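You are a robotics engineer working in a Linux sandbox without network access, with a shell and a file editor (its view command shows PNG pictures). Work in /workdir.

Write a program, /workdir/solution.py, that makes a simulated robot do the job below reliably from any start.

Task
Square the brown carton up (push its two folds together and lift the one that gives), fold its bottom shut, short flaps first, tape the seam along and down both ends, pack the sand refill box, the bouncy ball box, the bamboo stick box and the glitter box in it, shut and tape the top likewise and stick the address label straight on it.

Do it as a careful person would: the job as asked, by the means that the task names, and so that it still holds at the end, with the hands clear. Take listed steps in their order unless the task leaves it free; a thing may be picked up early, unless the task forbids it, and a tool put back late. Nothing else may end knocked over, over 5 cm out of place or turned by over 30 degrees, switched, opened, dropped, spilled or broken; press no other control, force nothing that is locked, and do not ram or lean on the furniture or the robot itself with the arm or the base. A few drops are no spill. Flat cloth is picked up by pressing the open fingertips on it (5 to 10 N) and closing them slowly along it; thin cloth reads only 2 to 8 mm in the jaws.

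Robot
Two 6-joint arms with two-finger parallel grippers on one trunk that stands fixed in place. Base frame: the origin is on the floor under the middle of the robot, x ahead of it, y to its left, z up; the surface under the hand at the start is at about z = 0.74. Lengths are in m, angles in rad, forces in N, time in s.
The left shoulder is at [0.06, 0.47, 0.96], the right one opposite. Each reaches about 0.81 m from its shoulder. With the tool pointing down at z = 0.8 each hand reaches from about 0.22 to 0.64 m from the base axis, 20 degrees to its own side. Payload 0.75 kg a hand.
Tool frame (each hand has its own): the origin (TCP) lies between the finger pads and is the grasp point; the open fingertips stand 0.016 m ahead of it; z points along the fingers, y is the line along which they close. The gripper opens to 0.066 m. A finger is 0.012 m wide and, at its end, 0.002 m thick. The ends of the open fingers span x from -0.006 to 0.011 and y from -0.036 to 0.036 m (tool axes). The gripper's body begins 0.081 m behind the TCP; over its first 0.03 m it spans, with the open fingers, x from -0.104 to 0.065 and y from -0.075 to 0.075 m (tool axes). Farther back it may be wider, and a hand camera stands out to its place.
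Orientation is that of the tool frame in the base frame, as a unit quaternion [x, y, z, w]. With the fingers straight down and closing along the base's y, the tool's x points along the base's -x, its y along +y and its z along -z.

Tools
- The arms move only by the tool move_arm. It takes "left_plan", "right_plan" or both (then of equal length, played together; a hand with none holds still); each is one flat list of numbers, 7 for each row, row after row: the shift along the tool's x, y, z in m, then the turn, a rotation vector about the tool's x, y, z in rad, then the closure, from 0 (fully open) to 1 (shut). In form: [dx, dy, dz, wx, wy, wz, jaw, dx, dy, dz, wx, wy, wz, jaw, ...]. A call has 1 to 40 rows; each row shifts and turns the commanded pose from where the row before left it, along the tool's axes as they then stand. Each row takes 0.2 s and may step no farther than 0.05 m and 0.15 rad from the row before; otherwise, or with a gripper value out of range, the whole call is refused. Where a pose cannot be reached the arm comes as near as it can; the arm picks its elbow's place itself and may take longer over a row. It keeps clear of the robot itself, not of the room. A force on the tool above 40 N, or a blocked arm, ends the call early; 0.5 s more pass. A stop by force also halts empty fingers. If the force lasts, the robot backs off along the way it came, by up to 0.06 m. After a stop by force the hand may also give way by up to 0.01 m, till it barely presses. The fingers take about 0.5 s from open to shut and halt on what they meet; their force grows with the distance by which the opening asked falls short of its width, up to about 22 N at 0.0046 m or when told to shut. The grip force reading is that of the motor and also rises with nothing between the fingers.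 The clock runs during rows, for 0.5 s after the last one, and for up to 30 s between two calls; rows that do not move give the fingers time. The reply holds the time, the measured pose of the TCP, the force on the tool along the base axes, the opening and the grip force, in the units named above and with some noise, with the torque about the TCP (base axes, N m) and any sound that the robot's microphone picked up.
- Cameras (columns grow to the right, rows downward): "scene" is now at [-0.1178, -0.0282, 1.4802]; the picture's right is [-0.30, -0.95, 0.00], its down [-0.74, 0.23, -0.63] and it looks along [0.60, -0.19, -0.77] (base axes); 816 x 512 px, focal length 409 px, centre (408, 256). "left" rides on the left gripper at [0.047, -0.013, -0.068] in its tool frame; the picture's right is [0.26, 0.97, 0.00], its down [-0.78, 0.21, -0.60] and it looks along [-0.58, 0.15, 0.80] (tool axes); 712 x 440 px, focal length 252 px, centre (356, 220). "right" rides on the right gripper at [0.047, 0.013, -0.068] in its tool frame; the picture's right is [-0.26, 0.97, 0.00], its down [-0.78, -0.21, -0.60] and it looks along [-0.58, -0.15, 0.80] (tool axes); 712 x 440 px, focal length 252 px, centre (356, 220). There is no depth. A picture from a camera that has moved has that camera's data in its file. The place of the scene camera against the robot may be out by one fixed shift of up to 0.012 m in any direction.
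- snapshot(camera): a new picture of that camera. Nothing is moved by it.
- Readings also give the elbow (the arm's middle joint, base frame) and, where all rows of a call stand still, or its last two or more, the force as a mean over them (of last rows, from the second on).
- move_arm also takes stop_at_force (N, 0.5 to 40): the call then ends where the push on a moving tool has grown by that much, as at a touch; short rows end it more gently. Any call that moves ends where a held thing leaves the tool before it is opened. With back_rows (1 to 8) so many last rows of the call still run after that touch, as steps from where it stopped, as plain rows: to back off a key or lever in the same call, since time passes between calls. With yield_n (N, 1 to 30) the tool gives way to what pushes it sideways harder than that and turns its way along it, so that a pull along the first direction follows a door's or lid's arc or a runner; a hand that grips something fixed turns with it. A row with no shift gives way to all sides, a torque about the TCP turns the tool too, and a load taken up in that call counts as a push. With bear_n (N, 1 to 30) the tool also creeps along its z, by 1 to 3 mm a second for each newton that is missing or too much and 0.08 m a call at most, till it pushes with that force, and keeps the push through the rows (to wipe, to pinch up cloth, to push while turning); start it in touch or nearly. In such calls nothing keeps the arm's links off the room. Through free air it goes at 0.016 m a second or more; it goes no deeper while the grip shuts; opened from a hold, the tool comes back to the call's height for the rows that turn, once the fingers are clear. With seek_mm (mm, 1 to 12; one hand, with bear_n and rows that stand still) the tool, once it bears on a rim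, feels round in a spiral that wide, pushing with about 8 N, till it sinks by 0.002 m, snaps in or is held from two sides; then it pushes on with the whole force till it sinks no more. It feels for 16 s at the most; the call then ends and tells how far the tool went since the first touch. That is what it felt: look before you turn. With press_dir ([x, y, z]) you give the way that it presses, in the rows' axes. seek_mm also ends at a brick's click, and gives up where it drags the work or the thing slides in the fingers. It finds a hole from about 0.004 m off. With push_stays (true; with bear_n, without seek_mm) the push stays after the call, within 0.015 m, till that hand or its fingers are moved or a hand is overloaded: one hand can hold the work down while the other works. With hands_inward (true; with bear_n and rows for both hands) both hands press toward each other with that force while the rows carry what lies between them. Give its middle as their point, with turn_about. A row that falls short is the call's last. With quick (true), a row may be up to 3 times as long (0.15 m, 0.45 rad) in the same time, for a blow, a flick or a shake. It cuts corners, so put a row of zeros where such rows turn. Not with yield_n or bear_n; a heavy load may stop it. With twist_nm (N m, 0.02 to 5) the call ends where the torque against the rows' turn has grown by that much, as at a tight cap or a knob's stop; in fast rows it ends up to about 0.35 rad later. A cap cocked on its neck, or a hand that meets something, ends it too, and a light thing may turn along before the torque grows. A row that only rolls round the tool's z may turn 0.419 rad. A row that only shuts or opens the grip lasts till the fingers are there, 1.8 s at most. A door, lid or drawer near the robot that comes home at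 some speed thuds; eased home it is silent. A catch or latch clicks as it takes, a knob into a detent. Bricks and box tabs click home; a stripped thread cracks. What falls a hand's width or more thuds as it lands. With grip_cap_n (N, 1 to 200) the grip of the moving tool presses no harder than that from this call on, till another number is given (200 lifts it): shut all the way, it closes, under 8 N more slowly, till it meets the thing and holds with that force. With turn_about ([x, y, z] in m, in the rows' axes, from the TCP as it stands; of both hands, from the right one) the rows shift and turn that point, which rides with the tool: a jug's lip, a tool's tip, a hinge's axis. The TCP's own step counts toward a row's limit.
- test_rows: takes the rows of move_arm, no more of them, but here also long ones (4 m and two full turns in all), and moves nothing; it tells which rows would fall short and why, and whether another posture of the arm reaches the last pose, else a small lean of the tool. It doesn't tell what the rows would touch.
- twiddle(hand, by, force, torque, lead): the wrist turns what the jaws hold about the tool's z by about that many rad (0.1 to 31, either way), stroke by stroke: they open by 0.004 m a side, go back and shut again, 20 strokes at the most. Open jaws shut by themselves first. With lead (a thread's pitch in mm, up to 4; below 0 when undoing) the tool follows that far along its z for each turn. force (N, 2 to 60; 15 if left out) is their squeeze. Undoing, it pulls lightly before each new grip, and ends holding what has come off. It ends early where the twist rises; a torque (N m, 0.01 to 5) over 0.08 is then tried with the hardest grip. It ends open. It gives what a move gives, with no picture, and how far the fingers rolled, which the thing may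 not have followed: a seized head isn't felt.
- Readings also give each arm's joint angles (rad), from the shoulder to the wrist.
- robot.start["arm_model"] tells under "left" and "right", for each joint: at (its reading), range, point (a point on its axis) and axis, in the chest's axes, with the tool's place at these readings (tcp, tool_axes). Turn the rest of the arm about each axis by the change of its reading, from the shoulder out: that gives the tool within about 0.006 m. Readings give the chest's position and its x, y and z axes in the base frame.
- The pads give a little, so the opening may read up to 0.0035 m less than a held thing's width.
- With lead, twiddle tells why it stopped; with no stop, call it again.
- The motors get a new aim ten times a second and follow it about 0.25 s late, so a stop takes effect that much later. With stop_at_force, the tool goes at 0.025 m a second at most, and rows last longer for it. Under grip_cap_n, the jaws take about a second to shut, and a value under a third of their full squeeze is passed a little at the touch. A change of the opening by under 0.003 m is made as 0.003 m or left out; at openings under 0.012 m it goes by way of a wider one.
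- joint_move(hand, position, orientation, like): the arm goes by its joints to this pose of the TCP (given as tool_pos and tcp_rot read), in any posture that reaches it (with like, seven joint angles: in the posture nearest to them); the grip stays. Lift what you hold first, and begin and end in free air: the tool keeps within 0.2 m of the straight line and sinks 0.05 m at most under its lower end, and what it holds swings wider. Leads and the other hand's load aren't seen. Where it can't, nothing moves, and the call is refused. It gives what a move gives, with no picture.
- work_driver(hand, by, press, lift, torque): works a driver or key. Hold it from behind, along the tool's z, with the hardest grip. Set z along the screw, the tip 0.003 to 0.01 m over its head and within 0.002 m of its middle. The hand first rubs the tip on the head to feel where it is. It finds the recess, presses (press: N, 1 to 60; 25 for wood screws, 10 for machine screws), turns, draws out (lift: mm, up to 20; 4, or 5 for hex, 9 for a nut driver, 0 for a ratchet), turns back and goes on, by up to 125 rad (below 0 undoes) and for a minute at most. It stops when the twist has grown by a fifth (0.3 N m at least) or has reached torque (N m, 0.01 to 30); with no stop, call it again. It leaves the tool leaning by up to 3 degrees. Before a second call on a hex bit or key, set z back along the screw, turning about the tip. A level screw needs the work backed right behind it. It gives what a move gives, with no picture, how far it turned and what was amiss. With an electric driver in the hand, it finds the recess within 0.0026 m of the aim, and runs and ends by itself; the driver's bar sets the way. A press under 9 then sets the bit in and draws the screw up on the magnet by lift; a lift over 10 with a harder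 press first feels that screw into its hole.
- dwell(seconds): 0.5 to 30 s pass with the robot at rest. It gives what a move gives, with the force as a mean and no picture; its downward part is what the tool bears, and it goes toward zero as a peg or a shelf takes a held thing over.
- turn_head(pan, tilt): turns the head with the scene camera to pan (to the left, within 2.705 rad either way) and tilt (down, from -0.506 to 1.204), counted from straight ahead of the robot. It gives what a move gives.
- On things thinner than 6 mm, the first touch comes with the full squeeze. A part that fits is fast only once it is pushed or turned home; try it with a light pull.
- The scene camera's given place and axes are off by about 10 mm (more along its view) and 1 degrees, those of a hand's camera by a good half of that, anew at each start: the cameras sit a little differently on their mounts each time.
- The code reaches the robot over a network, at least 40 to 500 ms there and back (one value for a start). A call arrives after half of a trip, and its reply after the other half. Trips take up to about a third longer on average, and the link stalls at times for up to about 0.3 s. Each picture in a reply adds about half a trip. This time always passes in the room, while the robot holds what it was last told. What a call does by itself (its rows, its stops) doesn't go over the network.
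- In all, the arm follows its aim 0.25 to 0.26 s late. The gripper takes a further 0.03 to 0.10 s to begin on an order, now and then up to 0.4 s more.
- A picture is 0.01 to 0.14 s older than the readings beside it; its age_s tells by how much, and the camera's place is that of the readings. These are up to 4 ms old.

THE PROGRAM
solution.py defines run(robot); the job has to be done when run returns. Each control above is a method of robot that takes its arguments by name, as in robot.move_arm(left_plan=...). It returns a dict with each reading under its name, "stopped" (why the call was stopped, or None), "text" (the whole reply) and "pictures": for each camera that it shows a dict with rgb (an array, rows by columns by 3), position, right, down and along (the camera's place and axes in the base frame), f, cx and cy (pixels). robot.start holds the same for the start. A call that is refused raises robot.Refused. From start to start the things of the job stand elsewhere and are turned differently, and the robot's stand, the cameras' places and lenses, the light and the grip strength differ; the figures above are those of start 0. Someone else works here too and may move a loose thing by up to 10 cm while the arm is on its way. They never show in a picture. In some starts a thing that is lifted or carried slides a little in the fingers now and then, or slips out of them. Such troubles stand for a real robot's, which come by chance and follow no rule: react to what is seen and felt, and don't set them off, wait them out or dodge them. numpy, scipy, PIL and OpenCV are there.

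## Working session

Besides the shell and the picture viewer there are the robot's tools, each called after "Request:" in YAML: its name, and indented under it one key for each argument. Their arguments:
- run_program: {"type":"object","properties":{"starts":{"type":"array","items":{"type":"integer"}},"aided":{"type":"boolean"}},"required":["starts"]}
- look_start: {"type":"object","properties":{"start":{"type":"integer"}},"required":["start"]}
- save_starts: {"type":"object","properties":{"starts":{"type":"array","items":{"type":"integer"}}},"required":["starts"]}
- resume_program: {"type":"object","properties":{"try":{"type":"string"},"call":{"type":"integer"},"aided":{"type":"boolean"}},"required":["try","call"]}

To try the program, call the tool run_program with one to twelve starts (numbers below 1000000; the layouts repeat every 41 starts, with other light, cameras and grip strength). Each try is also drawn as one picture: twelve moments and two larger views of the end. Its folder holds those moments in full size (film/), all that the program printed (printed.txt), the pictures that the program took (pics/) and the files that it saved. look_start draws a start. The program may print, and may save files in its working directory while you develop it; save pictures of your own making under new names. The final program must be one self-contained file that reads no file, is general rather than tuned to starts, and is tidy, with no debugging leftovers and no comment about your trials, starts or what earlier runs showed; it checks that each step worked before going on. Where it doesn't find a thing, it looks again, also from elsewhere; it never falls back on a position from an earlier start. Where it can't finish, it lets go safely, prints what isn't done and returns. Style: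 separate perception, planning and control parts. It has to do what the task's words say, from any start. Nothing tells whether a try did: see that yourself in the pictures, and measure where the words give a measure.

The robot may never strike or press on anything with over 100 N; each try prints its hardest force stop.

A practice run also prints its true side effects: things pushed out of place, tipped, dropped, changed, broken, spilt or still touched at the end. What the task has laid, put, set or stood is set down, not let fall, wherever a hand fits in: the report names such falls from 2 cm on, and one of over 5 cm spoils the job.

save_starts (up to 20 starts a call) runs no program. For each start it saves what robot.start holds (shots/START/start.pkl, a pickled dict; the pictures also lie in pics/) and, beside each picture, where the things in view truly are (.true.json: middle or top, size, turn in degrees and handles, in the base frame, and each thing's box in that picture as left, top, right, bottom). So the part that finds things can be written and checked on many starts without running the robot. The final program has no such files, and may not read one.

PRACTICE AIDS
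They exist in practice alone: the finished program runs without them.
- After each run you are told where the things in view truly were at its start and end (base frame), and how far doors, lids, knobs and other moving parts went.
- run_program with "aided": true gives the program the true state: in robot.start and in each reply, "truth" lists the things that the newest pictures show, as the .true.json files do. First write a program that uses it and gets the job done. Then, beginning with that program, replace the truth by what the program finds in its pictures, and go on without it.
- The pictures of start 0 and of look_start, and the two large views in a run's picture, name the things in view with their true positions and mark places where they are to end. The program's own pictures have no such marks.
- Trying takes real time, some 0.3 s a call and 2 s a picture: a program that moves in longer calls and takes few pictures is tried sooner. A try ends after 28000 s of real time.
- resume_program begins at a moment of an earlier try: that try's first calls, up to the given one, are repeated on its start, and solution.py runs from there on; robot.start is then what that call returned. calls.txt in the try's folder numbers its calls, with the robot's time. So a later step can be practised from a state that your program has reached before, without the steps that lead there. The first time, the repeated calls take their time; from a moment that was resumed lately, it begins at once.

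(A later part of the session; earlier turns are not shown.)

View /workdir/v/a.png

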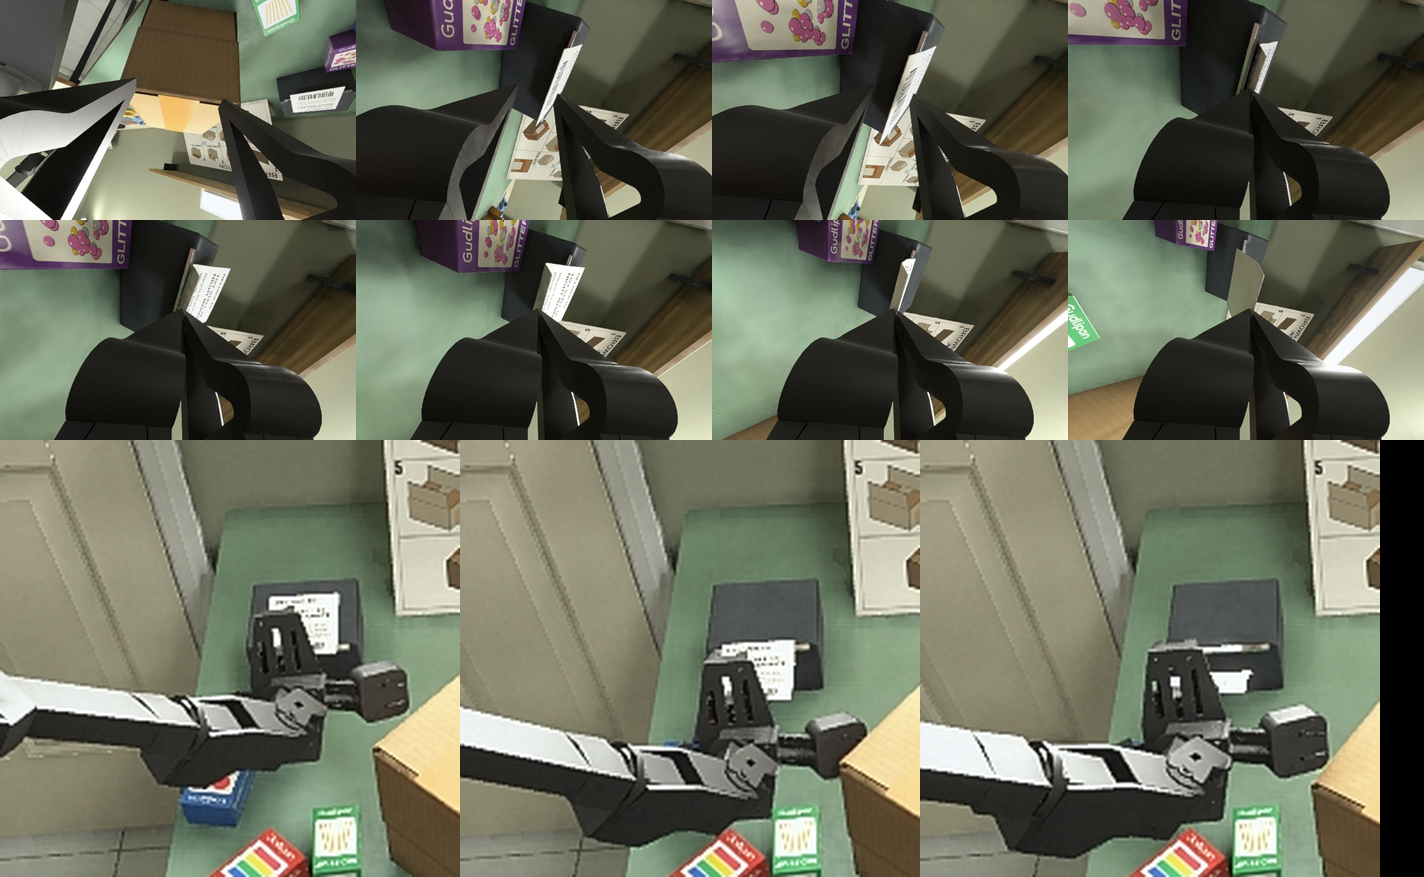

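```bash
cd /workdir && ls && ls src && wc -l src/*.py
```

```text
an1.py
an10.py
an11.py
an12.py
an2.py
an3.py
an4.py
an5.py
an6.py
an7.py
an8.py
an9.py
arms.pkl
bx.sh
cam.py
last.py
lg.sh
mock.py
mont.py
pics
runs
shots
solution.py
src
start0
stiff.pkl
tp.py
v
ctl.py
kin.py
plan.py
x0.py
x1.py
x10.py
x11.py
x12.py
x13.py
x14.py
x15.py
x16.py
x17.py
x18.py
x19.py
x1b.py
x2.py
x20.py
x21.py
x22.py
x3.py
x4.py
x5.py
x6.py
x7.py
x8.py
x9.py
xlib.py
  257 src/ctl.py
  139 src/kin.py
  118 src/plan.py
   57 src/x0.py
   21 src/x1.py
   14 src/x10.py
    9 src/x11.py
    5 src/x12.py
   21 src/x13.py
   17 src/x14.py
   11 src/x15.py
   15 src/x16.py
   20 src/x17.py
   16 src/x18.py
   10 src/x19.py
   19 src/x1b.py
   29 src/x2.py
   33 src/x20.py
   38 src/x21.py
   36 src/x22.py
   45 src/x3.py
   11 src/x4.py
   15 src/x5.py
   21 src/x6.py
   18 src/x7.py
   47 src/x8.py
   44 src/x9.py
  247 src/xlib.py
 1333 total
```

```bash
cd /workdir && cat src/kin.py src/ctl.py
```

```text
import numpy as np
from scipy.spatial.transform import Rotation

# ---------------------------------------------------------------- geometry

EX, EY, EZ = np.eye(3)
rad, deg = np.radians, np.degrees


def vec(*v):
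    return np.array(v, float)


def unit(v):
    v = np.asarray(v, float)
    return v / np.linalg.norm(v)


def turn(w):
    """Rotation matrix of a rotation vector."""
    return Rotation.from_rotvec(w).as_matrix()


def turn_of(R):
    """Rotation vector of a rotation matrix."""
    return Rotation.from_matrix(R).as_rotvec()


def rot_x(a):
    c, s = np.cos(a), np.sin(a)
    return np.array([[1, 0, 0], [0, c, -s], [0, s, c]])


def rot_y(a):
    c, s = np.cos(a), np.sin(a)
    return np.array([[c, 0, s], [0, 1, 0], [-s, 0, c]])


def rot_z(a):
    c, s = np.cos(a), np.sin(a)
    return np.array([[c, -s, 0], [s, c, 0], [0, 0, 1]])


def wrap(a, period=2 * np.pi):
    return (a + period / 2) % period - period / 2


def pose(p=(0, 0, 0), R=None):
    T = np.eye(4)
    T[:3, 3] = p
    if R is not None:
        T[:3, :3] = R
    return T


def inv(T):
    return pose(-T[:3, :3].T @ T[:3, 3], T[:3, :3].T)


def apply(T, points):
    return np.asarray(points, float) @ T[:3, :3].T + T[:3, 3]


def shifted(T, d):
    return pose(T[:3, 3] + d, T[:3, :3])


def axes(z, y):
    """Tool axes with the fingers along z, closing as nearly as possible along y."""
    z = unit(z)
    y = unit(np.asarray(y, float) - z * np.dot(y, z))
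    return np.column_stack([np.cross(y, z), y, z])


def blend(A, B, s):
    R = A[:3, :3] @ turn(s * turn_of(A[:3, :3].T @ B[:3, :3]))
    return pose(A[:3, 3] + s * (B[:3, 3] - A[:3, 3]), R)


def gap(A, B):
    """Distance and angle between two poses."""
    c = (np.trace(A[:3, :3].T @ B[:3, :3]) - 1) / 2
    return np.linalg.norm(B[:3, 3] - A[:3, 3]), np.arccos(np.clip(c, -1, 1))


# -------------------------------------------------------------- kinematics

SHOULDER = {"left": vec(0.06, 0.47, 0.96), "right": vec(0.06, -0.47, 0.96)}
JOINT_SIGN = {"left": vec(-1, 1, 1, -1, 1, -1), "right": np.ones(6)}
JOINT_LOW = vec(-3.05, -1.81, 0.04, -3.05, -1.83, -3.05)
JOINT_HIGH = vec(3.05, 1.22, 3.10, 3.05, 2.19, 3.05)
UPPER_ARM, FOREARM, HAND = vec(0.05955, 0, 0.3), 0.3, 0.1997
FLANGE = np.array([[0.0, 0, 1], [0, 1, 0], [-1, 0, 0]])


def joints_of(reading, hand):
    return np.delete(np.array(reading[hand + "_joint angles"], float), 2) * JOINT_SIGN[hand]


def chain(hand, q):
    """Tool pose, elbow, wrist and the six joint axes for joint angles q."""
    R1 = rot_z(q[0])
    R2 = R1 @ rot_y(q[1])
    elbow = SHOULDER[hand] + R2 @ UPPER_ARM
    R3 = R2 @ rot_y(q[2] - np.pi / 2)
    wrist = elbow + FOREARM * R3[:, 0]
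    R4 = R3 @ rot_x(q[3])
    R5 = R4 @ rot_y(q[4])
    T = pose(wrist + HAND * R5[:, 0], R5 @ rot_x(q[5]) @ FLANGE)
    return T, elbow, wrist, np.array([EZ, R1[:, 1], R1[:, 1], R3[:, 0], R4[:, 1], R5[:, 0]])


def forward(hand, q):
    return chain(hand, q)[0]


def postures(hand, T, margin=0.03):
    """All elbow-up joint solutions for a tool pose that keep within the joints' ranges."""
    w = T[:3, 3] - HAND * T[:3, 2] - SHOULDER[hand]
    upper, r, d = np.linalg.norm(UPPER_ARM), np.hypot(w[0], w[1]), np.linalg.norm(w)
    if not 0.1 < d < upper + FOREARM - 0.002:
        return []
    lean = np.arctan2(UPPER_ARM[0], UPPER_ARM[2])
    at_shoulder = np.arccos((upper ** 2 + d ** 2 - FOREARM ** 2) / (2 * upper * d))
    at_elbow = np.arccos((upper ** 2 + FOREARM ** 2 - d ** 2) / (2 * upper * FOREARM))
    arm = [np.arctan2(w[1], w[0]), np.arctan2(r, w[2]) - at_shoulder - lean, np.pi - at_elbow + lean]
    M = (rot_z(arm[0]) @ rot_y(arm[1] + arm[2] - np.pi / 2)).T @ T[:3, :3] @ FLANGE.T
    found = []
    for s in (1, -1):
        q = vec(*arm, np.arctan2(s * M[1, 0], -s * M[2, 0]), s * np.arccos(np.clip(M[0, 0], -1, 1)),
                np.arctan2(s * M[0, 1], s * M[0, 2]))
        if np.all(q > JOINT_LOW + margin) and np.all(q < JOINT_HIGH - margin):
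            found.append(q)
    return found


def inverse(hand, T, near, margin=0.03):
    """The joint solution nearest to `near`, or None."""
    return min(postures(hand, T, margin), key=lambda q: np.abs(q - near).sum(), default=None)


# ----------------------------------------------------------------- control

HANDS = ("left", "right")
ROW_SHIFT, ROW_TURN, ROWS_PER_CALL = 0.048, 0.145, 40
JAW_SPAN = 0.066
TIP = 0.016


class Trouble(Exception):
    """A step cannot be done as planned."""


def read_pose(reading, hand):
    return pose(reading[hand + "_tool_pos"], Rotation.from_quat(reading[hand + "_tcp_rot"]).as_matrix())


def steps(A, B, shift=0.03, angle=0.12):
    """Poses on the straight way from A to B, A left out."""
    d, a = gap(A, B)
    n = int(max(1, np.ceil(d / shift), np.ceil(a / angle)))
    return [blend(A, B, (i + 1) / n) for i in range(n)]


class Arm:
    """One arm: its calibration, and the lead that its commands need to make up for joint friction."""

    def __init__(self, hand, reading):
        self.hand = hand
        self.offset = np.zeros(6)
        self.command = read_pose(reading, hand)
        self.aim = joints_of(reading, hand)
        self.side = np.zeros(6)
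        self.bias = np.zeros(6)
        self.load = None
        self.jaw = 0.0 if reading[hand + "_opening"] > 0.06 else 1.0

    def lag(self, q, side):
        """Reading minus command of each joint when it has last moved to the given side."""
        T, elbow, wrist, _ = chain(self.hand, q)
        out = rot_z(q[0])[:, 0]
        moment = 9.81 * out @ (0.775 * elbow + 1.125 * wrist + 0.07 * T[:3, 2] - 1.9 * SHOULDER[self.hand])
        rising = vec(-3.5, -18 + 1.2 * moment, -10, -1, 0, -4)
        falling = vec(2.5, 4.3 * moment - 1, 4.5, 7, 9, 3.5)
        return 0.0005 * ((1 + side) * rising + (1 - side) * falling) + self.bias

    def lead(self, q):
        """The pose to command so that the joints truly come to q."""
        self.side = np.clip(self.side + (q - self.aim) / 0.002, -1, 1)
        self.aim = q
        return forward(self.hand, q - self.offset - self.lag(q, self.side))


class Rig:
    """Both arms, moved by true poses in the base frame."""

    def __init__(self, robot):
        self.robot = robot
        self.reading = robot.start if "left_tool_pos" in robot.start else robot.dwell(seconds=0.5)
        self.arms = {h: Arm(h, self.reading) for h in HANDS}

    def joints(self, hand):
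        return joints_of(self.reading, hand) + self.arms[hand].offset

    def pose(self, hand):
        """Where the tool truly is."""
        q = joints_of(self.reading, hand)
        return read_pose(self.reading, hand) @ inv(forward(hand, q)) @ forward(hand, self.joints(hand))

    def aim(self, hand):
        """Where the tool was last sent."""
        return forward(hand, self.arms[hand].aim)

    def force(self, hand):
        return np.array(self.reading[hand + "_force"])

    def opening(self, hand):
        return self.reading[hand + "_opening"]

    def set_offset(self, hand, offset):
        arm = self.arms[hand]
        arm.aim, arm.offset = arm.aim + offset - arm.offset, np.array(offset)

    def solve(self, hand, poses, start=None):
        """Joint angles along a run of poses."""
        q, out = self.arms[hand].aim if start is None else start, []
        for T in poses:
            q = inverse(hand, T, q, margin=0.0)
            if q is None:
                raise Trouble(f"the {hand} hand cannot reach {np.round(T[:3, 3], 2)}")
            out.append(q)
        return out

    def line(self, hand, *poses, shift=0.03, angle=0.12):
        """Joint angles along straight lines through the poses."""
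        ends = [self.aim(hand), *poses]
        return self.solve(hand, [T for A, B in zip(ends, ends[1:]) for T in steps(A, B, shift, angle)])

    def sweep(self, hand, *targets, start=None):
        """Joint angles along straight lines in joint space through the targets (poses or joint angles)."""
        q, out = self.arms[hand].aim if start is None else start, []
        for target in targets:
            goal = target if np.ndim(target) == 1 else self.solve(hand, [target], q)[0]
            if np.abs(goal - q).max() < 1e-4 and out:
                continue
            fine = [forward(hand, q + (goal - q) * s) for s in np.linspace(0, 1, 13)]
            widest = np.max([gap(A, B) for A, B in zip(fine, fine[1:])], axis=0) * 12
            n = int(np.ceil(max(widest[0] / 0.042, widest[1] / 0.135, np.abs(goal - q).max() / 0.2, 1)))
            out += [q + (goal - q) * (i + 1) / n for i in range(n)]
            q = goal
        return out

    def play(self, left=None, right=None, **options):
        """Run joint paths, both together. Returns why the run was stopped, or None."""
        paths = {h: list(p) for h, p in zip(HANDS, (left, right)) if p is not None}
        n = max(map(len, paths.values()))
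        last, rows = {h: self.arms[h].command for h in paths}, []
        for i in range(n):
            goal = {h: self.arms[h].lead(p[min(i, len(p) - 1)]) for h, p in paths.items()}
            parts = max(len(steps(last[h], goal[h], ROW_SHIFT, ROW_TURN)) for h in paths)
            rows += [{h: blend(last[h], goal[h], (k + 1) / parts) for h in paths} for k in range(parts)]
            last = goal
        for i in range(0, len(rows), ROWS_PER_CALL):
            stopped = self._call(rows[i:i + ROWS_PER_CALL], options)
            if stopped:
                return stopped
        return None

    def _call(self, rows, options):
        plans, began = {}, {h: self.arms[h].command for h in rows[0]}
        for hand in began:
            arm, plan = self.arms[hand], []
            for row in rows:
                step = inv(arm.command) @ row[hand]
                plan += [*step[:3, 3], *turn_of(step[:3, :3]), arm.jaw]
                arm.command = row[hand]
            plans[hand + "_plan"] = [float(v) for v in plan]
        self.reading = self.robot.move_arm(**plans, **options)
        stopped = self.reading["stopped"]
        behind = np.max([gap(read_pose(self.reading, h), self.arms[h].command) for h in began], axis=0)
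        if not stopped and (behind[0] > 0.07 or behind[1] > 0.25):
            stopped = "the arm fell short"
        if stopped:
            for hand in began:
                self._resume(hand, [began[hand]] + [row[hand] for row in rows], "row's line" in stopped)
        return stopped

    def _resume(self, hand, way, on_the_way):
        """Take up the command where a stop has left it."""
        arm, at = self.arms[hand], read_pose(self.reading, hand)
        arm.command = at
        if on_the_way:
            fine = [blend(A, B, s) for A, B in zip(way, way[1:]) for s in np.linspace(0, 1, 11)]
            arm.command = min(fine, key=lambda T: np.dot(gap(T, at), (1, 0.05)))
        arm.aim, arm.side = self.joints(hand), np.zeros(6)

    def go(self, left=None, right=None, shift=0.03, angle=0.12, **options):
        """Move in straight lines; both hands arrive together."""
        goals = {h: T for h, T in zip(HANDS, (left, right)) if T is not None}
        n = max(len(steps(self.aim(h), T, shift, angle)) for h, T in goals.items())
        paths = {h: self.solve(h, [blend(self.aim(h), T, (i + 1) / n) for i in range(n)]) for h, T in goals.items()}
        return self.play(**paths, **options)

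    def swing(self, left=None, right=None):
        return self.play(**{h: self.sweep(h, T) for h, T in zip(HANDS, (left, right)) if T is not None})

    def travel(self, blocks, left=None, right=None):
        """Take the arms to the given joint angles by ways that keep clear of the obstacles and of each other."""
        goals = {h: q for h, q in zip(HANDS, (left, right)) if q is not None}
        now, failure = {h: self.arms[h].aim for h in HANDS}, None
        for order in (list(goals), list(goals)[::-1]):
            stand, ways = dict(now), {}
            try:
                for hand in order:
                    other = HANDS[hand == "left"]
                    ways[hand] = free_way(hand, now[hand], goals[hand], blocks,
                                          arm_balls(other, stand[other], self.arms[other].load), self.arms[hand].load)
                    stand[hand] = goals[hand]
                break
            except Trouble as why:
                ways, failure = None, why
        if ways is None:
            raise failure
        if len(ways) == 2 and all(now[h][4] * goals[h][4] > 0 for h in HANDS):
            paths = {h: self.sweep(h, *ways[h][1:]) for h in HANDS}
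            together = [[arm_balls(h, paths[h][min(i, len(paths[h]) - 1)], self.arms[h].load) for h in HANDS]
                        for i in range(max(map(len, paths.values())))]
            if min(separation(*pair) for pair in together) > min(0.03, separation(*together[-1]) - 0.005):
                return self._unhindered(self.play(**paths))
        for hand, corners in ways.items():
            if corners[0][4] * corners[-1][4] < 0:
                self._unhindered(self.play(**{hand: self.sweep(hand, *corners[1:3])}))
                self.jump(hand, corners[3])
                corners = corners[3:]
            self._unhindered(self.play(**{hand: self.sweep(hand, *corners[1:])}))

    @staticmethod
    def _unhindered(stopped):
        if stopped:
            raise Trouble("an arm was stopped on its way")

    def prepare(self, blocks, left=None, right=None):
        """Travel to the first of each hand's poses, in a posture from which it can follow the others."""
        goals = {}
        for hand, poses in zip(HANDS, (left, right)):
            if poses is not None:
                goals[hand] = best_start(hand, poses, self.arms[hand].aim)[1]
                if goals[hand] is None:
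                    raise Trouble(f"the {hand} hand cannot work at {np.round(poses[0][:3, 3], 2)}")
        self.travel(blocks, **goals)

    def jump(self, hand, q):
        """Let the robot take the arm by its joints to q, also into another posture."""
        arm = self.arms[hand]
        before, T = (arm.aim, arm.side), arm.lead(q)
        like = np.insert((q - arm.offset) * JOINT_SIGN[hand], 2, 0.0)
        try:
            self.reading = self.robot.joint_move(hand=hand, position=T[:3, 3].tolist(), like=like.tolist(),
                                                 orientation=Rotation.from_matrix(T[:3, :3]).as_quat().tolist())
        except self.robot.Refused as why:
            arm.aim, arm.side = before
            raise Trouble(f"the {hand} arm cannot change its posture: {why}")
        arm.command = T

    def settle(self, *hands, within=0.0015, tries=2):
        """In free air, bring the hands onto their aims and learn what the joints lag."""
        for _ in range(tries):
            paths = {}
            for hand in hands:
                arm, q = self.arms[hand], self.joints(hand)
                if np.dot(gap(self.pose(hand), self.aim(hand)), (1, 0.05)) > within:
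                    miss = arm.aim - q
                    arm.bias = np.clip(arm.bias - 0.7 * miss * (np.abs(arm.side) > 0.9), -0.012, 0.012)
                    arm.side = np.where(np.abs(miss) > 0.0015, np.sign(miss), arm.side)
                    paths[hand] = [arm.aim]
            if not paths:
                return
            self.play(**paths)

    def grip(self, left=None, right=None, **options):
        """Set the fingers' opening in m and wait for them."""
        paths = {}
        for hand, width in zip(HANDS, (left, right)):
            if width is not None:
                self.set_jaw(hand, width)
                paths[hand] = [self.arms[hand].aim] * 2
        return self.play(**paths, **options)

    def set_jaw(self, hand, width):
        """Set the fingers' opening in m for the next move."""
        self.arms[hand].jaw = float(np.clip(1 - width / JAW_SPAN, 0, 1))


def tip_at(p, R):
    """Tool pose that has the fingertips at p."""
    return pose(np.asarray(p, float) - TIP * R[:, 2], R)
```

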